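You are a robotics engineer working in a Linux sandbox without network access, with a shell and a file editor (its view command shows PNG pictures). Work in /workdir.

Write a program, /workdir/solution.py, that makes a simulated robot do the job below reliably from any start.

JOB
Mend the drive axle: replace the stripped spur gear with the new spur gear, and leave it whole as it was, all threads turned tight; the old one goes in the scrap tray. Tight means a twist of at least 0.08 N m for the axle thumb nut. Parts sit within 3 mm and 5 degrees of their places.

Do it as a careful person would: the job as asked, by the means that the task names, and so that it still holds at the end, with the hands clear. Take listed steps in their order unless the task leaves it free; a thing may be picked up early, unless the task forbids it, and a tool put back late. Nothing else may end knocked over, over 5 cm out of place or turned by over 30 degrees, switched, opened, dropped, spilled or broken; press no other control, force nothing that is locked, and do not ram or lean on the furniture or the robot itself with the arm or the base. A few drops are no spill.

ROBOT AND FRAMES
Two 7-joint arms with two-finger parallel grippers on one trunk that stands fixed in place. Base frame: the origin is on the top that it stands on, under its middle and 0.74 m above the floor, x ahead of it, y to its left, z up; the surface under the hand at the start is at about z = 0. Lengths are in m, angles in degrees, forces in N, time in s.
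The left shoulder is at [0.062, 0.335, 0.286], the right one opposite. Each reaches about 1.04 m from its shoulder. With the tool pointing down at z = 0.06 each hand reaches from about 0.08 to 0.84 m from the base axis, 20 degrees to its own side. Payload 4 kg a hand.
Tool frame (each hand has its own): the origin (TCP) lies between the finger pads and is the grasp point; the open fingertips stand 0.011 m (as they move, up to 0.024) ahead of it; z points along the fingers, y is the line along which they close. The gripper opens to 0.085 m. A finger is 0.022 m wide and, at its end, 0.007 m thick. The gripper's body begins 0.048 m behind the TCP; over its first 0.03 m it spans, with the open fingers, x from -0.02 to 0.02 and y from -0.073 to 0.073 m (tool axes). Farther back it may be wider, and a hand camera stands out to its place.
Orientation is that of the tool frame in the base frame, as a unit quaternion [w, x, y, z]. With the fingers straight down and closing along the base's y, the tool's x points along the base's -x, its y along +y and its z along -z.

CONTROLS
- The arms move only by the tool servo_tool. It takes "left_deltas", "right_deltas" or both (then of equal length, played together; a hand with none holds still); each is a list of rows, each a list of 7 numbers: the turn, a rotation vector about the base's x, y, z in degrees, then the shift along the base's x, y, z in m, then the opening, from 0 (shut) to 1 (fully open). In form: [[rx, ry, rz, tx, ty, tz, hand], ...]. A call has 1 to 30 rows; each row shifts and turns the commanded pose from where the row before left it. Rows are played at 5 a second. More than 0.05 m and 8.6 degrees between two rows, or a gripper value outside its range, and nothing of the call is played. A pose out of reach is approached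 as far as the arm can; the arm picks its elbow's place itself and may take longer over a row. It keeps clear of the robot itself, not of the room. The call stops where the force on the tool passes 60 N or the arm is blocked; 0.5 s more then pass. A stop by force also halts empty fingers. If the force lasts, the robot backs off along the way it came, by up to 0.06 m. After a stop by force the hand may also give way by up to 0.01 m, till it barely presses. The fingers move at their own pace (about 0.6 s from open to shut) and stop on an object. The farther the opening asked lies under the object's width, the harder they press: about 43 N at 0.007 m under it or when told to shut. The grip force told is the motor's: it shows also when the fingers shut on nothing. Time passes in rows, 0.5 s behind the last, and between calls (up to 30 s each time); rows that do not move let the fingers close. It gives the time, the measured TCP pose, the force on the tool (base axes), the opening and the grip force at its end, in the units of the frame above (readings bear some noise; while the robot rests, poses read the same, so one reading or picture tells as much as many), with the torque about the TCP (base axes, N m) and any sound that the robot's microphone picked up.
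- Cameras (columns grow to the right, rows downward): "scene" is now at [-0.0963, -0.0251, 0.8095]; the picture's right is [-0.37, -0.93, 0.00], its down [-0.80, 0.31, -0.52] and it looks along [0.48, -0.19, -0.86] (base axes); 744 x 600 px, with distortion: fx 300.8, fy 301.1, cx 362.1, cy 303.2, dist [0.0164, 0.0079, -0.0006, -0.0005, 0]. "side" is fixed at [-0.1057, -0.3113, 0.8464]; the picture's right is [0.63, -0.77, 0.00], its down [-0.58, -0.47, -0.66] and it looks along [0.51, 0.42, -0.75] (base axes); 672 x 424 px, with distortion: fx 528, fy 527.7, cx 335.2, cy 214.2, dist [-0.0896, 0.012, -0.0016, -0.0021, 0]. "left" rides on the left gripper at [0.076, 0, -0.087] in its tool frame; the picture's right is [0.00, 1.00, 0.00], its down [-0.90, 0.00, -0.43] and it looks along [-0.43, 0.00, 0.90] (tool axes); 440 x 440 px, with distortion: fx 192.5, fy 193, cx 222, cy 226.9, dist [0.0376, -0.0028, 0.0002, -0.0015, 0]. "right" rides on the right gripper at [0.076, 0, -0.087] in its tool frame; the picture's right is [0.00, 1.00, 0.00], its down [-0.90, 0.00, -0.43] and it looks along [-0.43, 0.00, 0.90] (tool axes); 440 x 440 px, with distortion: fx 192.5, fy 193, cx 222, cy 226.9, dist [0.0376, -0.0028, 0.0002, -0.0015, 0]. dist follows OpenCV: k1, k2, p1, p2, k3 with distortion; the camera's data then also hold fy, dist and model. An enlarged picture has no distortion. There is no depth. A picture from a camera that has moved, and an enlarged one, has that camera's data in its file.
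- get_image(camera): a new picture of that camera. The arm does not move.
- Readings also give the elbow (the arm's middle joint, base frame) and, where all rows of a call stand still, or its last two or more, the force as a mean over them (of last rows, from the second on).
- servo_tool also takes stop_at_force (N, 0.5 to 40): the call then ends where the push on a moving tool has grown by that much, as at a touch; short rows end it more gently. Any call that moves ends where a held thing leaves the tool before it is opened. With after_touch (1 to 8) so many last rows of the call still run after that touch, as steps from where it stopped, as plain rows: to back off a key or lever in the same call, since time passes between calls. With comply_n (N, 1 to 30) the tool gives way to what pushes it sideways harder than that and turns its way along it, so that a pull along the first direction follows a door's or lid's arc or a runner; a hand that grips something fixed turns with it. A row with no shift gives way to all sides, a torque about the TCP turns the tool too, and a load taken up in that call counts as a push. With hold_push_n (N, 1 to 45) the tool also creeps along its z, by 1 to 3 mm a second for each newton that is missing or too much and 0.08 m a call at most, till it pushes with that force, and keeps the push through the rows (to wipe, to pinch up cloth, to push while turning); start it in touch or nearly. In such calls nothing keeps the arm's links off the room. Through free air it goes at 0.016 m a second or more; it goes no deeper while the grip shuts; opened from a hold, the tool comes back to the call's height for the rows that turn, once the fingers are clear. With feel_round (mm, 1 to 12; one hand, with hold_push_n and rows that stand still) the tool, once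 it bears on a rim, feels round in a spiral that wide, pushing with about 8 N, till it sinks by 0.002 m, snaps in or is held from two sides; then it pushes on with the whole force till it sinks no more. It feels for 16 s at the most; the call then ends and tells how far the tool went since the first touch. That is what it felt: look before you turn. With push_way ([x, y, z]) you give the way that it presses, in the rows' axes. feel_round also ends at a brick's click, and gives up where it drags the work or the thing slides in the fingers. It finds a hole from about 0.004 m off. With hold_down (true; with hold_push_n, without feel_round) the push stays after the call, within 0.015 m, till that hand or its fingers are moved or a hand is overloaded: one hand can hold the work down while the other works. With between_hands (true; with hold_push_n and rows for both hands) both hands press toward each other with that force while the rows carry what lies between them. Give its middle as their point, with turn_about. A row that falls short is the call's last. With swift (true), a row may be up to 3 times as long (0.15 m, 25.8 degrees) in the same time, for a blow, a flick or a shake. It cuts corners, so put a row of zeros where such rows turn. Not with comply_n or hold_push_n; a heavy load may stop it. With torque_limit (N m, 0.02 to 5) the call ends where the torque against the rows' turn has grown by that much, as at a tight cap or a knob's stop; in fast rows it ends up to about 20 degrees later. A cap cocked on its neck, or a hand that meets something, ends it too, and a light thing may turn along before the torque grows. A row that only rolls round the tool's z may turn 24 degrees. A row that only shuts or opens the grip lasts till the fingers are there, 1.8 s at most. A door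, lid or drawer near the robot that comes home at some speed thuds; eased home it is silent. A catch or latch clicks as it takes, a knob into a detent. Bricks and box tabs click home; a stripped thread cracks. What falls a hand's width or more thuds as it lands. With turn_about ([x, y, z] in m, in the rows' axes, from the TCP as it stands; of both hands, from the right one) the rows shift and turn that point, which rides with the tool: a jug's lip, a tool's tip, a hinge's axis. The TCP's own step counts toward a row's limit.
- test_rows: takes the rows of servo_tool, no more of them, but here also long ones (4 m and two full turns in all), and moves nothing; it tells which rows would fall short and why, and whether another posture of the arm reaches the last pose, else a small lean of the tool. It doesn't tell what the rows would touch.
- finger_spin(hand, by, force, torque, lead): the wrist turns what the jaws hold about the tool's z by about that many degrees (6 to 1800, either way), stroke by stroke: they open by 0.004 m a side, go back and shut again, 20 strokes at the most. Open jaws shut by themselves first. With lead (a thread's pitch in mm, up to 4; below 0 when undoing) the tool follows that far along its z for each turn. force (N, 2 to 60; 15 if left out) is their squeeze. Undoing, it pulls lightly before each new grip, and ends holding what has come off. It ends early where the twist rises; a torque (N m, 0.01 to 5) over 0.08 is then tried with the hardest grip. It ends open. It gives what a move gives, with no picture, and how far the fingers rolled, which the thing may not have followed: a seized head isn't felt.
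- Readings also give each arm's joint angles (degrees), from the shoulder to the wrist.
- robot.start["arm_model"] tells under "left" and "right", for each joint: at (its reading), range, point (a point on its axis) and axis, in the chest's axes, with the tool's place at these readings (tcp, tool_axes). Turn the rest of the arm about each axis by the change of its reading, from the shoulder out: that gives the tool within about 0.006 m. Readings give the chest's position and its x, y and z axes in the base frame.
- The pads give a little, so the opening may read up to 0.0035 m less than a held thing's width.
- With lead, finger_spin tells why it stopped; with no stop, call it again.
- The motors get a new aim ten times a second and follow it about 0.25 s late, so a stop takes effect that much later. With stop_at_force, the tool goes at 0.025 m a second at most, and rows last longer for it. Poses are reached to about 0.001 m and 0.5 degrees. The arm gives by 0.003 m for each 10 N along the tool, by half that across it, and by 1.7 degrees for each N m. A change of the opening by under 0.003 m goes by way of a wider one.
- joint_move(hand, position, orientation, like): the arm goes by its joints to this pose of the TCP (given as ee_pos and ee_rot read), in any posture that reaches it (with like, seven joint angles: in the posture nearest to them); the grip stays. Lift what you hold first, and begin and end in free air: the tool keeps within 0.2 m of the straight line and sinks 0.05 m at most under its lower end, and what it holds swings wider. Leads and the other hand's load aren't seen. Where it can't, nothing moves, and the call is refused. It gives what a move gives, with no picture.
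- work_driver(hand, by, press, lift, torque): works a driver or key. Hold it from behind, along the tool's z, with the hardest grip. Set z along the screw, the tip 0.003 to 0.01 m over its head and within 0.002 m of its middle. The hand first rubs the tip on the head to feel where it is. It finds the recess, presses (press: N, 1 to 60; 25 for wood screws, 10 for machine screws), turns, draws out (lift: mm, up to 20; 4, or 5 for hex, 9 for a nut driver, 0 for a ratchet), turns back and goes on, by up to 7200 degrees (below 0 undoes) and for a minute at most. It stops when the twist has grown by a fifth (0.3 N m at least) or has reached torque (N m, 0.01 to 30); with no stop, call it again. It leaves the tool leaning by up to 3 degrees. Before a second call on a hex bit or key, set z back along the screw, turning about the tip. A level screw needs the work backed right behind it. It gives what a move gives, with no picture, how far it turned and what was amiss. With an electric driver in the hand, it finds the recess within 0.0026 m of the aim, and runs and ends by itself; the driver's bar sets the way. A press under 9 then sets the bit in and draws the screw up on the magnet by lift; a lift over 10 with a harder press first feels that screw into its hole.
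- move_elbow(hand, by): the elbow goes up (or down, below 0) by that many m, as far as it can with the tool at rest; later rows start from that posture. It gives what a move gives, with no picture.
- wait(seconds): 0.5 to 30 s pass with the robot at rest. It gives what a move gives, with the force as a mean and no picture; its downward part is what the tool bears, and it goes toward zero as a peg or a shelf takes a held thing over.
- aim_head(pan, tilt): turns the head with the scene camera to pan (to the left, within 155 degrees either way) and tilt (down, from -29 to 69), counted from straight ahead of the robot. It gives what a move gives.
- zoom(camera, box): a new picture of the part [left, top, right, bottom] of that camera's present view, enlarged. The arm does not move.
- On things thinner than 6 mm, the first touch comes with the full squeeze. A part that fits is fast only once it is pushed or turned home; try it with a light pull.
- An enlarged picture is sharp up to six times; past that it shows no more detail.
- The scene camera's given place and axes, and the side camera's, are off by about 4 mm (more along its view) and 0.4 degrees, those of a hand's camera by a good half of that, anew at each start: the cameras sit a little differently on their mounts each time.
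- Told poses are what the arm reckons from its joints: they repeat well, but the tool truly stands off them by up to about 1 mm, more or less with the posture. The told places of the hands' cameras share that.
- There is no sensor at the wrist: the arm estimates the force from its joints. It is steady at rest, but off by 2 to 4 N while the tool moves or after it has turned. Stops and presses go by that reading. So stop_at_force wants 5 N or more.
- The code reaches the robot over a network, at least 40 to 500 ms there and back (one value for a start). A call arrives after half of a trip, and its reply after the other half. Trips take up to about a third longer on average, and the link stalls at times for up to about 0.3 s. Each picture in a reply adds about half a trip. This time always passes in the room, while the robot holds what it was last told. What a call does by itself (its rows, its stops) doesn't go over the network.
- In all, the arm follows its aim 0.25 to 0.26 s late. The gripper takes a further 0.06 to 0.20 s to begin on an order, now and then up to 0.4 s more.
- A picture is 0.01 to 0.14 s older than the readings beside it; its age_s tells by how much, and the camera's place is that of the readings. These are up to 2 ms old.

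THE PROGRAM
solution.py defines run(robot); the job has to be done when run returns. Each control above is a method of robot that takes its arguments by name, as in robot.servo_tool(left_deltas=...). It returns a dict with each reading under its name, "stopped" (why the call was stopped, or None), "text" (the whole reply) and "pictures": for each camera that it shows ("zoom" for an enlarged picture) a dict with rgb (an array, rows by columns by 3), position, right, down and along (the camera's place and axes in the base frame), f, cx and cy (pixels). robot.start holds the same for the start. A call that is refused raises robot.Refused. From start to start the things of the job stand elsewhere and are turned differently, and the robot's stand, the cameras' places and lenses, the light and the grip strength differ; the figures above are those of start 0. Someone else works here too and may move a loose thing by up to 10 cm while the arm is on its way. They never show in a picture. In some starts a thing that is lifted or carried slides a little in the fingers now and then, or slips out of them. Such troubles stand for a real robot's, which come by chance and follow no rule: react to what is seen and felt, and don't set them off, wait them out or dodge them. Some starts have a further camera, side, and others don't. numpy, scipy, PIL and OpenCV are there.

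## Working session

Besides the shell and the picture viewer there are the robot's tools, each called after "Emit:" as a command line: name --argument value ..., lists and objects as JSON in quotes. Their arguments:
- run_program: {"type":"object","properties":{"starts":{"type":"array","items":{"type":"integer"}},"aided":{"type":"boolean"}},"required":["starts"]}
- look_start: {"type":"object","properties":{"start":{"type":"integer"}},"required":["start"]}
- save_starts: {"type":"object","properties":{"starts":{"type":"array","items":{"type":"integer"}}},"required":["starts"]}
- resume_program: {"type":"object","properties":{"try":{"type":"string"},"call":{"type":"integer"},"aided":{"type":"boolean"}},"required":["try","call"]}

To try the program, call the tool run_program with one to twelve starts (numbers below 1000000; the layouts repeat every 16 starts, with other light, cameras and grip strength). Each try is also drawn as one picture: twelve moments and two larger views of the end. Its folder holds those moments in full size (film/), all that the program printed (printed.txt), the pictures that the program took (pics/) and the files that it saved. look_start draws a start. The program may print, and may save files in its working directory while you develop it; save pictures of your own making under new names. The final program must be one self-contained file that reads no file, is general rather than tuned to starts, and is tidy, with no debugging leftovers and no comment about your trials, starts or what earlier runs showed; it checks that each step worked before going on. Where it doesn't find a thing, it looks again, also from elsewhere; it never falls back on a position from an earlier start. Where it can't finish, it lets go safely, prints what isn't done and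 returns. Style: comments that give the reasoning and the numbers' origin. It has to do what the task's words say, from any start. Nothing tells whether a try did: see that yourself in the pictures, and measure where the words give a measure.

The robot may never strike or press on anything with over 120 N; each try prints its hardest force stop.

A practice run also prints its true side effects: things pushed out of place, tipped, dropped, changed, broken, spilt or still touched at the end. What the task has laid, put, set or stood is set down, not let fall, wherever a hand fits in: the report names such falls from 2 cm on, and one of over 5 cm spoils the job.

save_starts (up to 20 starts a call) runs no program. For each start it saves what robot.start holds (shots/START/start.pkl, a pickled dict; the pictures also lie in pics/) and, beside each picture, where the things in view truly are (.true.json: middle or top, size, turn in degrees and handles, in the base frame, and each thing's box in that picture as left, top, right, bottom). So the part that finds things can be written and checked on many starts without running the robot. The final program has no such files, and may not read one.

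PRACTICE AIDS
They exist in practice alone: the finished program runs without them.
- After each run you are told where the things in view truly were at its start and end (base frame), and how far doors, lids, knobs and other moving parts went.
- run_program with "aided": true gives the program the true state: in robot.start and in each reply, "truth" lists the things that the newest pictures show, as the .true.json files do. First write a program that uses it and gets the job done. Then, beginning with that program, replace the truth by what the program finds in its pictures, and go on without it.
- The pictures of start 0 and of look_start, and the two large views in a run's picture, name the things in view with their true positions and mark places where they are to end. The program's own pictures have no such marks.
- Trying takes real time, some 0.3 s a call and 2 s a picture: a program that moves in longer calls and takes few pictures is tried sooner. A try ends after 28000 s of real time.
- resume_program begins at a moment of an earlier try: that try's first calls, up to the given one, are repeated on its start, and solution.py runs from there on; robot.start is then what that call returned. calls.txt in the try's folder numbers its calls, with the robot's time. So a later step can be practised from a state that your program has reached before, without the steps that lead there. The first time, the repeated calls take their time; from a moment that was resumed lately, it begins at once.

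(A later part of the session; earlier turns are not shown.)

```bash
cd /workdir && ls && ls src dev runs && cat src/00_head.py src/10_shapes.py
```

```text
dev
pics
runs
shots
solution.py
src
start0
dev:
base0.py
cal1.pkl
cal14.pkl
cal2.pkl
cal4.pkl
cal6.pkl
mont.py
ortho.py
t1.py
t2.py
vt.py

runs:
002_start0
003_start0
004_start0
005_start0
006_start0
007_start0
008_start1
008_start11
008_start14
008_start2
008_start4
008_start6
009_start14
009_start4

src:
00_head.py
10_shapes.py
20_view.py
"""Mend the drive axle: swap the stripped spur gear for the new one.

The axle stands upright in a clamp.  Its leaflet gives the order from below: spur gear,
drive hub, foam wheel, thrust cone, thumb nut.  One arm takes the parts off, stands them
on free bench, lays the old gear in the scrap tray and builds the axle up again.

All parts are bodies of revolution, so one tool finds them everywhere: the edges that a
part would show in some pose are matched with the edges in enlarged pictures.  Lengths
are in metres and angles in degrees, but the parts' drawings are in millimetres.
"""
import math
from collections import namedtuple

import cv2
import numpy as np
from scipy import ndimage
from scipy.optimize import least_squares
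from scipy.spatial.transform import Rotation

MM = 0.001
X, Y, Z = np.eye(3)
DOWN = np.diag([-1.0, 1.0, -1.0])  # the tool's axes with the fingers straight down


class Trouble(Exception):
    """A step did not work; the state of the job must be looked at anew."""


def turn(axis, degrees=1.0):
    return Rotation.from_rotvec(np.asarray(axis, float) * degrees, degrees=True).as_matrix()


def rotvec(matrix):
    return Rotation.from_matrix(matrix).as_rotvec(degrees=True)


def heading(vector):
    return math.degrees(math.atan2(vector[1], vector[0]))


def wrap(angle, period=360.0):
    return (angle + period / 2) % period - period / 2


def at(point, z):
    return np.array([point[0], point[1], z], float)


def apart(a, b):
    """Distance as seen from above."""
    return math.hypot(a[0] - b[0], a[1] - b[1])


def tilt_of(axes):
    return math.degrees(math.acos(np.clip(axes[2, 2], -1, 1)))


def fingertip(opening):
    """How far the fingertips stand ahead of the TCP (gauged against the bench top)."""
    return float(np.interp(opening, [0.017, 0.027, 0.048, 0.060, 0.085],
                           [0.0244, 0.0241, 0.0220, 0.0194, 0.0113]))


# ---------------------------------------------------------------- the parts' shapes

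class Shape:
    """A body of revolution about z, with its foot at z = 0.

    outlines: closed (radius, height) polygons of its cross-section;
    rings: (radius, height, weight) of the circles that show as edges;
    spots: (count, pitch radius, radius, height) of a circle of holes or dots.
    """
    CELL = 0.1 * MM

    def __init__(self, outlines, rings, spots=()):
        self.outlines, self.rings, self.spots = outlines, list(rings), list(spots)
        corners = np.concatenate(outlines) * MM
        self.radius, self.height = corners.max(axis=0)
        self.period = 360.0 / spots[0][0] if spots else None
        solid = np.zeros((int(self.height / self.CELL) + 3, int(self.radius / self.CELL) + 3), np.uint8)
        for outline in outlines:
            cv2.fillPoly(solid, [np.round(np.array(outline) * MM / self.CELL).astype(np.int32)], 1)
        solid[0] = 0
        self.solid = cv2.erode(solid, np.ones((5, 5), np.uint8))  # an edge must not hide itself
        circles = [(0.0, 0.0, r, z, weight, int(16 + 2.5 * r)) for r, z, weight in rings]
        for count, pitch, r, z in spots:
            circles += [(pitch * math.cos(a), pitch * math.sin(a), r, z, 1.0, 14)
                        for a in np.arange(count) * 2 * math.pi / count]
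        points, tangents, weights = [], [], []
        for x, y, r, z, weight, count in circles:
            a = np.arange(count) * 2 * math.pi / count
            points.append(np.stack([x + r * np.cos(a), y + r * np.sin(a), z + 0 * a], 1) * MM)
            tangents.append(np.stack([-np.sin(a), np.cos(a), 0 * a], 1))
            weights.append(np.full(count, weight))
        self.circles = [np.concatenate(v) for v in (points, tangents, weights)]
        # Outlines run up their outer side, so the rising stretches are the outer walls.
        self.walls = [np.array([*a, *b]) * MM for outline in outlines
                      for a, b in zip(outline, outline[1:]) if b[1] - a[1] > 3]

    def edges(self, eye):
        """Points, tangents and weights of the edges that an eye at this place sees."""
        points, tangents, weights = ([v] for v in self.circles)
        for r0, z0, r1, z1 in self.walls:
            slope = (r1 - r0) / (z1 - z0)
            grazing = (r0 + slope * (eye[2] - z0)) / max(math.hypot(eye[0], eye[1]), 1e-6)
            if abs(grazing) >= 1:
                continue
            z = np.linspace(z0, z1, int(5 + (z1 - z0) / (2 * MM)))[1:-1]
            r = r0 + slope * (z - z0)
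            for side in (-1, 1):
                a = math.atan2(eye[1], eye[0]) + side * math.acos(grazing)
                points.append(np.stack([r * math.cos(a), r * math.sin(a), z], 1))
                tangents.append(np.tile([slope * math.cos(a), slope * math.sin(a), 1.0], (len(z), 1)))
                weights.append(np.ones(len(z)))
        points, tangents, weights = (np.concatenate(v) for v in (points, tangents, weights))
        rays = eye - points
        rays /= np.linalg.norm(rays, axis=1, keepdims=True)
        steps = np.geomspace(0.5 * MM, self.height + 2 * self.radius, 50)
        probes = points[:, None] + rays[:, None] * steps[:, None]
        rows = np.clip(probes[..., 2] / self.CELL, 0, len(self.solid) - 1).astype(int)
        columns = np.minimum(np.hypot(probes[..., 0], probes[..., 1]) / self.CELL, self.solid.shape[1] - 1)
        seen = ~self.solid[rows, columns.astype(int)].any(axis=1)
        return points[seen], tangents[seen], weights[seen]


def stacked(shown, hiding=()):
    """One shape from (shape, height) pairs on one axis; those hiding show no rings."""
    outlines = [[(r, z + lift / MM) for r, z in outline]
                for shape, lift in [*shown, *hiding] for outline in shape.outlines]
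    rings = [(r, z + lift / MM, weight) for shape, lift in shown for r, z, weight in shape.rings]
    spots = [(*spot[:3], spot[3] + lift / MM) for shape, lift in shown for spot in shape.spots]
    whole = Shape(outlines, rings, spots)
    whole.walls = [wall + [0, lift, 0, lift] for shape, lift in shown for wall in shape.walls]
    return whole


# The drawings were measured in rectified close-ups of the parts.
NUT_SHAPE = Shape([[(8.5, 0), (8.5, 11), (2.9, 11), (2.9, 0)]],
                  [(8.45, 11, 1), (2.9, 11, 2), (8.45, 0, 0.7), (2.9, 0, 2)])
CONE_SHAPE = Shape([[(7.7, 0), (7.7, 9), (5.5, 14), (3.6, 14), (3.6, 0)]],
                   [(5.5, 14, 1.5), (3.6, 14, 1.5), (7.7, 0, 1), (3.6, 0, 1.5)])
WHEEL_SHAPE = Shape([[(24.8, 0), (26, 1.5), (26, 32.5), (24.8, 34), (16, 34), (16, 30), (5.7, 30), (5.7, 0)]],
                    [(17.8, 34, 1.5), (16, 34, 0.7), (5.7, 30, 1.5), (26, 32.5, 0.3), (26, 1.5, 0.5),
                     (17.8, 0, 1.5), (5.7, 0, 1.5)], [(6, 12.5, 2.2, 30)])
HUB_SHAPE = Shape([[(13.5, 0), (13.5, 3), (8.7, 3), (8.7, 12), (5.3, 12), (5.3, 18.4), (4.7, 19), (3.5, 19), (3.5, 0)]],
                  [(3.5, 19, 1.5), (5.3, 18.4, 1), (8.7, 12, 0.7), (13.5, 3, 1), (13.5, 0, 1), (3.5, 0, 1.5)])
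GEAR_SHAPE = Shape([[(23.5, 0), (23.5, 10), (3.5, 10), (3.5, 0)]],
                   [(3.5, 10, 1.5), (3.5, 0, 1.5)], [(8, 18, 2.1, 10), (8, 18, 2.1, 0)])
SHAFT_SHAPE = Shape([[(3.17, 50), (3.17, 111), (2.4, 112), (2.4, 124.5), (1.7, 126), (0, 126), (0, 50)]],
                    [(1.7, 126, 1), (2.4, 112, 1)])
```

```bash
cd /workdir && cat src/20_view.py dev/vt.py
```

```text
# ---------------------------------------------------------------- pictures and edge fits

Pose = namedtuple("Pose", "axes origin")
Fit = namedtuple("Fit", "pose match")  # match: the share of the expected edges that are there


class View:
    """An enlarged picture (these have no distortion) with its camera's pose."""

    def __init__(self, picture, tool=None, opening=0.0):
        self.rgb = picture["rgb"]
        self.size = np.array(self.rgb.shape[1::-1])
        self.f, self.centre = picture["f"], np.array([picture["cx"], picture["cy"]])
        told = np.array([picture["right"], picture["down"], picture["along"]]).T
        self.told = Pose(Rotation.from_matrix(told).as_matrix(), np.array(picture["position"], float))
        self.axes, self.eye = self.told
        self.tool, self.opening = tool, opening
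        # In logarithms an edge is as strong in the hand's shadow as in full light.
        smooth = cv2.GaussianBlur(np.log(self.rgb.astype(np.float32) + 25), (0, 0), 1.0)
        self.gx = cv2.Sobel(smooth, cv2.CV_32F, 1, 0, scale=0.125)
        self.gy = cv2.Sobel(smooth, cv2.CV_32F, 0, 1, scale=0.125)
        xx, yy, xy = (self.gx ** 2).sum(2), (self.gy ** 2).sum(2), (self.gx * self.gy).sum(2)
        self.strength = np.sqrt(xx + yy)
        self.grain = max(3.0 * float(np.median(self.strength)), 0.008)
        # The edges' doubled angle ignores which side is the brighter; clutter sums to nothing.
        self.field = np.dstack([xx - yy, 2 * xy]) / (xx + yy + self.grain ** 2)[..., None]

    def correct(self, mount):
        """Apply the mount's error: a shift in mm and a turn in degrees, in the camera's axes."""
        self.eye = self.told.origin + self.told.axes @ mount[:3] * MM
        self.axes = self.told.axes @ turn(mount[3:])
        return self

    def pixels(self, points):
        local = (points - self.eye) @ self.axes
        return self.f * local[..., :2] / np.maximum(local[..., 2:], 1e-3) + self.centre

    def on_level(self, pixels, z):
        """Where the rays of these pixels meet the level z."""
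        flat = (np.asarray(pixels, float) - self.centre) / self.f
        rays = np.concatenate([flat, np.ones_like(flat[..., :1])], -1) @ self.axes.T
        return self.eye + rays * (z - self.eye[2]) / np.minimum(rays[..., 2:], -1e-3)

    def shows(self, points):
        """Which points lie in the picture and are not behind this camera's own fingers."""
        pixels = self.pixels(points)
        shown = ((pixels > 3) & (pixels < self.size - 4)).all(axis=-1)
        if self.tool is not None:
            eye = (self.eye - self.tool.origin) @ self.tool.axes
            rays = (points - self.eye) @ self.tool.axes + 1e-9
            pad, tip = self.opening / 2 - 0.4 * MM, fingertip(self.opening)
            boxes = [[(-0.022, -0.075, -0.08), (0.022, 0.075, -0.046)]]
            for side in (-1, 1):
                boxes.append([(-0.012, side * pad, -0.05), (0.012, side * (pad + 0.009), tip + MM)])
                boxes.append([(-0.015, side * (pad + 0.006), -0.05), (0.015, side * (pad + 0.03), tip - 0.017)])
            for box in np.array(boxes):
                cuts = (box[:, None] - eye) / rays
                enters, leaves = cuts.min(axis=0).max(axis=-1), cuts.max(axis=0).min(axis=-1)
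                shown &= (enters > leaves) | (enters > 1)
        return shown

    def expected(self, shape, pose):
        """The shape's edges in this picture: its own points, pixels, normals and weights."""
        own, tangents, weights = shape.edges((self.eye - pose.origin) @ pose.axes)
        points = own @ pose.axes.T + pose.origin
        pixels = self.pixels(points)
        along = self.pixels(points + 1e-4 * tangents @ pose.axes.T) - pixels
        normals = along[:, ::-1] * [1, -1] / (np.linalg.norm(along, axis=1, keepdims=True) + 1e-12)
        shown = self.shows(points)
        return own[shown], pixels[shown], normals[shown], weights[shown]

    def nearest_edges(self, pixels, normals, reach):
        """Along each normal: how far off the likeliest edge lies, and how clear it is (0 to 1)."""
        offsets = np.arange(-reach - 1, reach + 1.1, 0.5)
        probes = (pixels[:, None] + normals[:, None] * offsets[:, None]).astype(np.float32)
        gx, gy = (cv2.remap(g, probes, None, cv2.INTER_LINEAR) for g in (self.gx, self.gy))
        across = ((gx * normals[:, :1, None] + gy * normals[:, 1:, None]) ** 2).sum(2)
        total = (gx ** 2 + gy ** 2).sum(2)
        clear = (across / (total + self.grain ** 2) * across / (total + 1e-12))[:, 1:-1]
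        before, here, after = across[:, :-2], across[:, 1:-1], across[:, 2:]
        clear = clear * ((here >= before) & (here > after))
        best = np.argmax(clear * here ** 0.15 * np.exp(-0.7 * (offsets[1:-1] / reach) ** 2), axis=1)
        before, here, after, clear = (v[np.arange(len(best)), best] for v in (before, here, after, clear))
        vertex = np.clip(0.5 * (after - before) / (2 * here - before - after + 1e-12), -1, 1)
        return offsets[1:-1][best] + 0.5 * vertex, clear

    def match(self, shape, pose):
        _, pixels, normals, weights = self.expected(shape, pose)
        if len(pixels) < 20:
            return 0.0
        return float(np.average(self.nearest_edges(pixels, normals, 1.0)[1], weights=weights))

    def sweep(self, shape, pose, reach, blur=1.5):
        """Slide the shape's edges over the picture by up to reach pixels: best score and shift."""
        _, pixels, normals, weights = self.expected(shape, pose)
        if len(pixels) < 20:
            return -1.0, np.zeros(2)
        cells = np.round(pixels).astype(int)
        low, high = cells.min(axis=0) - 5, cells.max(axis=0) + 6
        doubled = np.stack([normals[:, 0] ** 2 - normals[:, 1] ** 2, 2 * normals.prod(axis=1)], 1)
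        template = np.zeros((*(high - low)[::-1], 2), np.float32)
        np.add.at(template, tuple((cells - low).T[::-1]), doubled * (weights / weights.sum())[:, None])
        reach = int(reach)
        cut = np.float32([[1, 0, reach - low[0]], [0, 1, reach - low[1]]])
        window = cv2.warpAffine(self.field, cut, tuple(int(n) for n in high - low + 2 * reach))
        scores = cv2.matchTemplate(window, cv2.GaussianBlur(template, (0, 0), blur), cv2.TM_CCORR)
        _, score, _, where = cv2.minMaxLoc(scores)
        return score, np.array(where, float) - reach


def refine(shape, views, place, spread, reaches=(6, 4, 2.5, 2)):
    """Fit the numbers x, from zero on, so that the shape at place(x) meets the pictures' edges.

    spread says how large each number may be expected to be; it holds those that the
    pictures leave open.  Returns the fit and x.
    """
    spread = np.array(spread, float)
    x = np.zeros(len(spread))
    for reach in reaches:
        pose, found = place(x), []
        for view in views:
            own, pixels, normals, weights = view.expected(shape, pose)
            if len(own) >= 20:
                offsets, clear = view.nearest_edges(pixels, normals, reach)
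                found.append((view, own, pixels + normals * offsets[:, None], normals, weights * clear))

        def misses(x):
            pose, rows = place(x), [x / spread]
            for view, own, edge, normals, weights in found:
                miss = ((view.pixels(own @ pose.axes.T + pose.origin) - edge) * normals).sum(axis=1)
                # Cauchy's loss: an edge that belongs to something else pulls little.
                rows.append(np.sign(miss) * np.sqrt(2 * weights * np.log1p((3 * miss / reach) ** 2)))
            return np.concatenate(rows)

        x = least_squares(misses, x, max_nfev=8).x
    pose = place(x)
    return Fit(pose, float(np.mean([view.match(shape, pose) for view in views]))), x


def spins(shape, pose, step):
    """The pose turned about its own axis through all that looks different."""
    angles = np.arange(0, shape.period, step) if shape.period else [0.0]
    return [Pose(pose.axes @ turn(Z, angle), pose.origin) for angle in angles]


def middle_of(shape, pose):
    return pose.origin + pose.axes[:, 2] * shape.height / 2


def slide_to_match(shape, view, poses, reach):
    """For each pose its best place within reach on its own level, the best first."""
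    ranked = []
    for pose in poses:
        mark = pose.origin + pose.axes @ shape.edges((view.eye - pose.origin) @ pose.axes)[0].mean(axis=0)
        score, shift = view.sweep(shape, pose, reach * view.f / np.linalg.norm(mark - view.eye))
        moved = view.on_level(view.pixels(mark) + shift, mark[2]) - mark
        ranked.append(Fit(Pose(pose.axes, pose.origin + moved), score))
    return sorted(ranked, key=lambda fit: -fit.match)


def locate(shape, view, pose, reach, rise=0.01, lean=0.01):
    """Find a shape near a pose; it may be rise mm off that level and lean degrees off that axis."""
    pose = slide_to_match(shape, view, spins(shape, pose, 3.0), reach)[0].pose
    # Perspective changes with the place, so a second, short sweep follows.
    pose = slide_to_match(shape, view, spins(shape, pose, 3.0), min(reach, 3 * MM))[0].pose
    return refine(shape, [view], lambda x: Pose(turn(x[3:]) @ pose.axes, pose.origin + x[:3] * MM),
                  [3, 3, rise, lean, lean, 5])[0]

import pickle,glob,sys,time
for f in sorted(glob.glob('/workdir/src/*.py')): exec(compile(open(f).read(),f,'exec'))
def q2R(q): return Rotation.from_quat([q[1],q[2],q[3],q[0]]).as_matrix()
def load(f,h='right'):
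    p=pickle.load(open(f,'rb'));s=p.get('state')
    v=View(p,Pose(q2R(s[h+'_ee_rot']),np.array(s[h+'_ee_pos'])),s[h+'_opening']) if s else View(p)
    v.truth={o['name']:o for o in p.get('truth') or []};return v
def draw(v,shape=None,pose=None,txt='',size=440,crop=None):
    im=(255*(v.rgb[:,:,::-1]/255.)**0.7).astype('uint8');o=np.zeros(2)
    if crop:
        c=np.clip(v.pixels(middle_of(shape,pose)),crop,v.size-crop).astype(int);o=c-crop;im=im[o[1]:o[1]+2*crop,o[0]:o[0]+2*crop]
    k=size/im.shape[1];im=cv2.resize(im,None,fx=k,fy=k,interpolation=cv2.INTER_CUBIC if k>1 else cv2.INTER_AREA)
    if shape is not None:
        _,px,n,w=v.expected(shape,pose)
        if len(px):
            c=v.nearest_edges(px,n,1.0)[1]
            for p,ci in zip(px,c): cv2.circle(im,tuple(np.round(((p-o+.5)*k-.5)*16).astype(int).tolist()),16,(0,255,0) if ci>.4 else (255,0,0),-1,cv2.LINE_AA,4)
    cv2.putText(im,txt,(3,14),0,0.45,(0,0,0),3);cv2.putText(im,txt,(3,14),0,0.45,(0,255,255),1);return im
def mont(ims,cols,f='/workdir/pics/a.png'):
    h=max(i.shape[0] for i in ims);w=max(i.shape[1] for i in ims)
    ims=[cv2.copyMakeBorder(i,0,h-i.shape[0],0,w-i.shape[1],0) for i in ims]
    while len(ims)%cols: ims.append(ims[0]*0)
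    cv2.imwrite(f,np.vstack([np.hstack(ims[i:i+cols]) for i in range(0,len(ims),cols)]))
np.set_printoptions(precision=2,suppress=True,linewidth=180)
```

```bash
cd /workdir && cat dev/base0.py dev/t1.py dev/mont.py
```

```text
import numpy as np, cv2, pickle, math
from scipy.spatial.transform import Rotation as Rot

def q2R(q): return Rot.from_quat([q[1],q[2],q[3],q[0]]).as_matrix()
def R2q(R):
    q=Rot.from_matrix(R).as_quat(); return [float(q[3]),float(q[0]),float(q[1]),float(q[2])]
DOWN=np.diag([-1.,1,-1])
def down(yaw,pitch=0): return Rot.from_euler('z',yaw,degrees=True).as_matrix()@Rot.from_euler('y',-pitch,degrees=True).as_matrix()@DOWN
def project(p,P):
    P=np.atleast_2d(P)-p['position']
    x=P@p['right'];y=P@p['down'];z=P@p['along']
    x=x/z;y=y/z
    d=p.get('dist')
    if d is not None:
        k1,k2,p1,p2,k3=d; r2=x*x+y*y; g=1+k1*r2+k2*r2*r2+k3*r2**3
        x,y=x*g+2*p1*x*y+p2*(r2+2*x*x), y*g+p1*(r2+2*y*y)+2*p2*x*y
    return np.stack([p['f']*x+p['cx'],p.get('fy',p['f'])*y+p['cy']],1)
class Bot:
    def __init__(s,robot):
        s.r=robot; s.last=robot.start; s.grip={h:min(1,s.last[h+'_opening']/0.085) for h in('left','right')}
        s.n=0
    def pose(s,h): return np.array(s.last[h+'_ee_pos']),q2R(s.last[h+'_ee_rot'])
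    def move(s,h,p,R=None,grip=None,step=0.04,**kw):
        p0,R0=s.pose(h)
        if R is None:R=R0
        if grip is not None:s.grip[h]=grip
        d=np.array(p)-p0; rv=Rot.from_matrix(R@R0.T).as_rotvec(degrees=True)
        n=max(1,math.ceil(np.linalg.norm(d)/step),math.ceil(np.linalg.norm(rv)/8))
        rows=[[*map(float,rv/n),*map(float,d/n),s.grip[h]]]*n
        for i in range(0,n,30):
            s.last=s.r.servo_tool(**{h+'_deltas':rows[i:i+30]},**kw)
            if s.last['stopped']: print('STOP',s.last['stopped']);break
        return s.last
    def zoom(s,cam,P,half,name):
        pic=s.r.get_image(camera=cam)['pictures'][cam]
        u,v=project(pic,P)[0]
        H,W=pic['rgb'].shape[:2]
        u=min(max(u,half),W-half);v=min(max(v,half),H-half)
        r=s.r.zoom(camera=cam,box=[int(u-half),int(v-half),int(u+half),int(v+half)])
        z=r['pictures']['zoom']
        print(name,{k:(v if k!='rgb' else v.shape) for k,v in z.items()})
        pickle.dump(z,open(name+'.pkl','wb'))
        return r
def brief(r,h='right'):
    known=('clock','left_','right_','chest','head')
    extra=[l for l in r['text'].split('\n') if not l.startswith(known) and 'joints allow' not in l and not l.startswith('stopped')]
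    print(' t',r['clock'],'p',r[h+'_ee_pos'],'q',r[h+'_ee_rot'],'F',r[h+'_contact_force'],'T',r[h+'_torque'],'o',r[h+'_opening'],'g',r[h+'_grasp_force'],'ez',r[h+'_elbow'][2],'|',(r['stopped'] or '')[:90],extra)
def truth(r,*names):
    for o in r.get('truth',[]):
        if any(n in o['name'] for n in names): print('   TRUE',o['name'],o.get('centre'),o.get('yaw'),o.get('tilt'),o.get('foot_top_z'))
class Hand:
    def __init__(s,b,h):
        s.b=b;s.r=b.r;s.h=h;s.sync();s.g=min(1,b.last[h+'_opening']/0.085) if b.last[h+'_grasp_force']<5 else 0
    def sync(s): s.p,s.R=s.b.pose(s.h)
    def split(s,R):
        y=R[:,1]; yaw=math.degrees(math.atan2(-y[0],y[1])); mid=-100 if s.h=='right' else 140
        yaw=(yaw-mid+180)%360-180+mid
        return yaw,Rot.from_matrix(down(yaw).T@R).as_rotvec(degrees=True)
    def go(s,p,R=None,g=None,step=0.04,still=0,**kw):
        p=np.array(p,float);R=s.R if R is None else R
        if g is not None:s.g=g/0.085
        y0,t0=s.split(s.R);y1,t1=s.split(R)
        n=max(1,math.ceil(np.linalg.norm(p-s.p)/step),math.ceil((abs(y1-y0)+np.linalg.norm(t1-t0))/8))
        Rs=[down(y0+(y1-y0)*k/n)@Rot.from_rotvec(t0+(t1-t0)*k/n,degrees=True).as_matrix() for k in range(n+1)]
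        rows=[[*map(float,Rot.from_matrix(Rs[k+1]@Rs[k].T).as_rotvec(degrees=True)),*map(float,(p-s.p)/n),s.g] for k in range(n)]+[[0,0,0,0,0,0,s.g]]*still
        s.p,s.R=p,R
        for i in range(0,len(rows),30):
            s.b.last=s.r.servo_tool(**{s.h+'_deltas':rows[i:i+30]},**kw)
            if s.b.last['stopped']: s.sync();break
        return s.b.last
    def grip(s,g): return s.go(s.p,g=g,still=1)
    def z(s,z,**kw): return s.go([*s.p[:2],z],**kw)
def zoom(b,cam,P,half,name):
    pic=dict(b.r.start['pictures'][cam])
    if cam in('left','right'):
        p0,R0=np.array(b.r.start[cam+'_ee_pos']),q2R(b.r.start[cam+'_ee_rot']);p,R=b.pose(cam)
        P=R0@(R.T@(np.array(P)-p))+p0
    u,v=project(pic,P)[0];H,W=pic['rgb'].shape[:2]
    u=min(max(u,half),W-half);v=min(max(v,half),H-half)
    r=b.r.zoom(camera=cam,box=[int(u-half),int(v-half),int(u+half),int(v+half)])
    z=r['pictures']['zoom'];z['state']={k:v for k,v in b.last.items() if k!='pictures'};z['truth']=r.get('truth')
    pickle.dump(z,open(name+'.pkl','wb'));cv2.imwrite(name+'.png',z['rgb'][:,:,::-1])
    return r
def resume(robot):
    r=robot.wait(seconds=0.5); r['pictures']=robot.get_image(camera='right')['pictures']; robot.start=r
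    return Bot(robot)
import sys
def fk(robot,h,q):
    m=robot.start['arm_model'][h];R=np.eye(3);t=np.zeros(3)
    for a,p,d in zip(m['axis'],m['point'],np.array(q)-m['at']):
        Ri=Rot.from_rotvec(np.array(a)/np.linalg.norm(a)*d,degrees=True).as_matrix();p=np.array(p)
        t=t+R@(p-Ri@p);R=R@Ri
    return R@m['tcp']+t+robot.start['chest position'],R@np.array(m['tool_axes']).T
exec(open('dev/vt.py').read())
S=stacked([(WHEEL_SHAPE,.072),(NUT_SHAPE,.1166)],[(CONE_SHAPE,.102)])
ims=[]
for s in (1,2,4,6,14):
    vs=[load(f'runs/008_start{s}/cal{i}.pkl') for i in range(7)]
    A=at(vs[0].truth['foam wheel']['centre'],0);t=time.time()
    fits=[locate(S,v,Pose(np.eye(3),A),0.012,rise=3) for v in vs]
    P=np.array([f.pose.origin+.11*Z for f in fits])
    def res(x):
        out=[x[:6]/[2,2,3,.3,.3,.3]*.2]
        for v,p in zip(vs,P):
            loc=(p-v.told.origin)@v.told.axes;v.correct(x[:6]);out.append((v.eye+v.axes@loc-A-.11*Z-at(x[6:],0)*MM)/MM)
        return np.concatenate(out)
    x0=least_squares(res,np.zeros(8)).x
    def place(x):
        for v in vs:v.correct(x0[:6]+x[:6])
        return Pose(fits[3].pose.axes@turn(Z,x[8]),A+at(x0[6:]+x[6:8],0)*MM)
    f,x=refine(S,vs,place,[2,2,3,.3,.3,.3,3,3,5])
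    print(s,np.array([f.match for f in fits]),x0,x0+x[:8],round(f.match,2),round(time.time()-t,1))
    fits=[locate(S,v,f.pose,0.003,rise=3) for v in vs]
    print('   ',*[(g.pose.origin-f.pose.origin)/MM for g in fits])
    if s in(1,4,14): ims+=[draw(vs[i],S,f.pose,str(s),size=500) for i in(3,)]
    pickle.dump((x0+x[:8],f.pose.axes,f.pose.origin),open(f'dev/cal{s}.pkl','wb'))
mont(ims,3)
import sys,cv2,numpy as np
out=sys.argv[1]; cols=int(sys.argv[2]); fs=sys.argv[3:]
size=None
if fs[0].startswith('s='): size=int(fs[0][2:]); fs=fs[1:]
ims=[cv2.imread(f) for f in fs]
h,w=ims[0].shape[:2]
if size: h,w=int(h*size/w),size
ims=[cv2.resize(i,(w,h),interpolation=cv2.INTER_AREA if i.shape[1]>w else cv2.INTER_CUBIC) for i in ims]
for i,f in zip(ims,fs): cv2.putText(i,f.replace('runs/','').replace('pics/','').replace('.png','')[-34:],(3,12),0,0.4,(0,255,255),1)
while len(ims)%cols: ims.append(ims[0]*0)
cv2.imwrite(out,np.vstack([np.hstack(ims[i:i+cols]) for i in range(0,len(ims),cols)]))
```

```bash
cd /workdir && cat dev/t2.py; ls runs/005_start0 runs/006_start0 runs/008_start1; cat shots/4/pics/*scene.true.json 2>/dev/null | head -c 5000; ls shots/4 shots/4/pics
```

```text
exec(open('dev/vt.py').read())
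names='rim_o rim_i rimz tyreR tyreZ topR pitch dotr dotz nutR nutZ boreR footZ'.split()
g0=np.array([17.8,16.4,106,26,105,25.1,12.5,2.2,102,8.45,127.6,2.9,118.5])
def build(g):
    d=dict(zip(names,g))
    S=Shape([[(26,72),(26,104.7),(25,105.9),(16.4,105.9),(16.4,102),(0,102),(0,72)],[(7.7,102),(7.7,111),(5.5,116),(0,116),(0,102)],[(8.4,118.5),(8.4,127.3),(2.9,127.3),(2.9,118.5)]],
      [(17.8,106,1.5),(16.4,106,1),(26,105,1),(25.1,106,1),(8.45,127.6,1),(2.9,127.6,2),(8.45,118.5,1)],[(6,12.5,2.2,102)])
    S.walls=[]
    return S
S=build(g0);base=S.circles[0].copy();rad=np.hypot(base[:,0],base[:,1]);ang=np.arctan2(base[:,1],base[:,0])
idx=np.concatenate([[k]*int(16+2.5*r[0]) for k,r in enumerate(S.rings)]+[[7]*84])
def pts(g):
    d=dict(zip(names,g))
    rz=np.array([(d['rim_o'],d['rimz']),(d['rim_i'],d['rimz']),(d['tyreR'],d['tyreZ']),(d['topR'],106),(d['nutR'],d['nutZ']),(d['boreR'],d['nutZ']),(d['nutR'],d['footZ']),(0,d['dotz'])])[idx]
    P=np.stack([rz[:,0]*np.cos(ang),rz[:,0]*np.sin(ang),rz[:,1]],1)
    a=np.repeat(np.arange(6)*np.pi/3,14);b=np.tile(np.arange(14)*2*np.pi/14,6)
    P[idx==7,0]=d['pitch']*np.cos(a)+d['dotr']*np.cos(b);P[idx==7,1]=d['pitch']*np.sin(a)+d['dotr']*np.sin(b)
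    return P*MM
starts=(1,2,4,6,14);VS=[[load(f'runs/008_start{s}/cal{i}.pkl') for i in range(7)] for s in starts]
x=[g0]
for s in starts:
    m,ax,o=pickle.load(open(f'dev/cal{s}.pkl','rb'));x.append([*m[:6],*o[:2]/MM,heading(ax[:,0])])
x=np.concatenate(x);n=len(g0)
for reach in (5,3,2,2,1.5):
    data=[];P=pts(x[:n])
    for k,vs in enumerate(VS):
        c=x[n+9*k:n+9*k+9];pose=Pose(turn(Z,c[8]),at(c[6:8]*MM,0))
        for v in vs:
            v.correct(c[:6]);own,px,nm,w=v.expected(S,pose)
            ii=np.array([np.argmin(np.abs(base-o).sum(1)) for o in own]);px=v.pixels(P[ii]@pose.axes.T+pose.origin)
            eye=(v.eye-pose.origin)@pose.axes;near=(own[:,:2]@eye[:2])/np.linalg.norm(eye[:2])
            w=w*~((idx[ii]==2)&(near>0))*~((idx[ii]==3)&(near<0.01))
            o,cl=v.nearest_edges(px,nm,reach);data.append((k,v,ii,px+nm*o[:,None],nm,w*cl))
    def res(x):
        P=pts(x[:n]);out=[(x[:n]-g0)]
        for k,v,ii,e,nm,w in data:
            c=x[n+9*k:n+9*k+9];v.correct(c[:6]);m=((v.pixels(P[ii]@turn(Z,c[8]).T+at(c[6:8]*MM,0))-e)*nm).sum(1)
            A=nm*np.sqrt(w)[:,None];sh=np.linalg.solve(A.T@A+np.eye(2)*1.0,A.T@(m*np.sqrt(w)));m=m-nm@sh
            out+=[np.sign(m)*np.sqrt(2*w*np.log1p((3*m/reach)**2)),sh*2]
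        for k in range(5): out.append(x[n+9*k:n+9*k+6]/[2,2,3,.25,.25,.25]*2)
        return np.concatenate(out)
    x=least_squares(res,x,max_nfev=10).x
print({k:round(float(v),2) for k,v in zip(names,x)});print(x[n:].reshape(5,9))
runs/005_start0:
calls.txt
cone_held.pkl
cone_held.png
cone_on.pkl
cone_on.png
cone_tab.pkl
cone_tab.png
film
film.png
gear_on.pkl
gear_on.png
hub_held.pkl
hub_held.png
hub_on.pkl
hub_on.png
hub_tab.pkl
hub_tab.png
nut_held.pkl
nut_held.png
nut_tab.pkl
nut_tab.png
pics
printed.txt
solution.py
tip.pkl
tip.png
wheel_held.pkl
wheel_held.png
wheel_on.pkl
wheel_on.png
wheel_tab.pkl
wheel_tab.png

runs/006_start0:
calls.txt
cone_put.pkl
cone_put.png
film
film.png
hub_put.pkl
hub_put.png
new_held.pkl
new_held.png
new_held2.pkl
new_held2.png
new_on.pkl
new_on.png
new_tab.pkl
new_tab.png
nut_put.pkl
nut_put.png
old_grip.pkl
old_grip.png
old_held.pkl
old_held.png
old_tray.pkl
old_tray.png
pics
printed.txt
solution.py
wheel_put.pkl
wheel_put.png

runs/008_start1:
cal0.pkl
cal0.png
cal1.pkl
cal1.png
cal2.pkl
cal2.png
cal3.pkl
cal3.png
cal4.pkl
cal4.png
cal5.pkl
cal5.png
cal6.pkl
cal6.png
calls.txt
film
film.png
gear0.pkl
gear0.png
gear1.pkl
gear1.png
held0.pkl
held0.png
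held1.pkl
held1.png
heldb0.pkl
heldb0.png
heldb1.pkl
heldb1.png
over.pkl
over.png
pics
printed.txt
scene0.pkl
scene0.png
scene1.pkl
scene1.png
solution.py
tray0.pkl
tray0.png
tray1.pkl
tray1.png
{"time_s": 0.0, "things": [{"name": "new spur gear", "centre": [0.46, -0.146, 0.005], "size": [0.048, 0.048, 0.01], "yaw": -131.0, "tilt": 0, "foot_top_z": [0.0, 0.01], "box": [399, 287, 414, 298]}, {"name": "foam wheel", "centre": [0.377, -0.12, 0.089], "size": [0.052, 0.052, 0.034], "yaw": -90.0, "tilt": 0, "foot_top_z": [0.072, 0.106], "box": [393, 291, 413, 313]}, {"name": "thrust cone", "centre": [0.377, -0.12, 0.109], "size": [0.015, 0.015, 0.014], "yaw": -90.0, "tilt": 0, "foot_top_z": [0.102, 0.116]}, {"name": "axle thumb nut", "centre": [0.377, -0.12, 0.122], "size": [0.017, 0.017, 0.011], "yaw": -90.0, "tilt": 0, "foot_top_z": [0.117, 0.128], "box": [401, 291, 408, 298]}, {"name": "stripped spur gear", "centre": [0.377, -0.12, 0.055], "size": [0.048, 0.048, 0.01], "yaw": -90.0, "tilt": 0, "foot_top_z": [0.05, 0.06], "box": [393, 306, 410, 315]}, {"name": "scrap", "top": [0.397, 0.045, 0.004], "size": [0.104, 0.094], "yaw": -87.0}, {"name": "drive axle leaflet", "centre": [0.624, -0.034, 0.133], "size": [0.42, 0.193, 0.265], "yaw": -86.0, "tilt": 0, "foot_top_z": [0.0, 0.265], "box": [295, 174, 443, 282]}, {"name": "scrap tray", "centre": [0.397, 0.045, 0.013], "size": [0.11, 0.1, 0.025], "yaw": -87.0, "tilt": 0, "foot_top_z": [0.0, 0.025], "box": [327, 294, 364, 327]}, {"name": "upper wishbone", "centre": [0.38, 0.246, 0.004], "size": [0.072, 0.046, 0.008], "yaw": -94.0, "tilt": 0, "foot_top_z": [0.0, 0.008], "box": [265, 310, 291, 324]}, {"name": "cross brace", "centre": [0.462, 0.27, 0.004], "size": [0.066, 0.016, 0.008], "yaw": -85.0, "tilt": 0, "foot_top_z": [0.0, 0.008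], "box": [264, 291, 286, 298]}]}shots/4:
pics
start.pkl

shots/4/pics:
000_left.json
000_left.png
000_left.true.json
000_right.json
000_right.png
000_right.true.json
000_scene.json
000_scene.png
000_scene.true.json
000_side.json
000_side.png
000_side.true.json
```

View /workdir/start0/pics/000_scene.png

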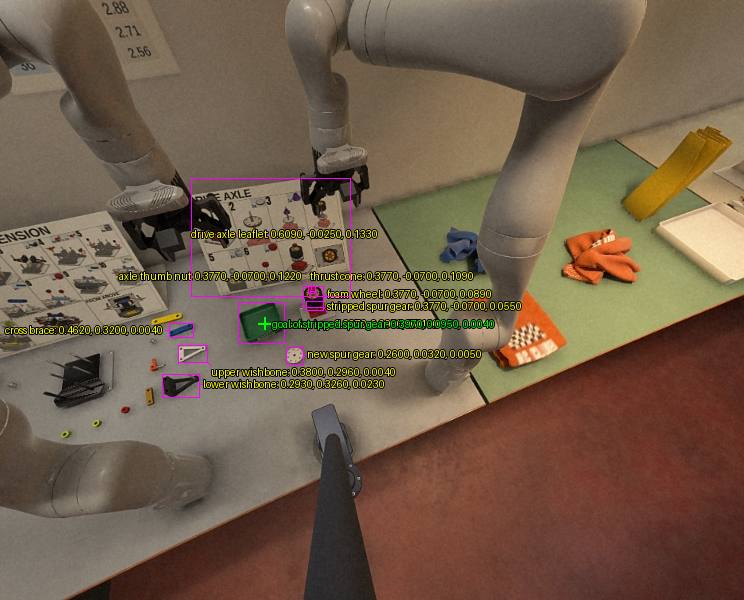

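```bash
cd /workdir && python dev/mont.py pics/a.png 5 s=300 runs/005_start0/{nut_held,cone_held,wheel_held,hub_held}.png runs/006_start0/new_held.png runs/005_start0/{nut_tab,cone_tab,wheel_tab,hub_tab}.png runs/006_start0/new_tab.png runs/005_start0/{tip,cone_on,wheel_on,hub_on,gear_on}.png
```

```text
(no output)
```

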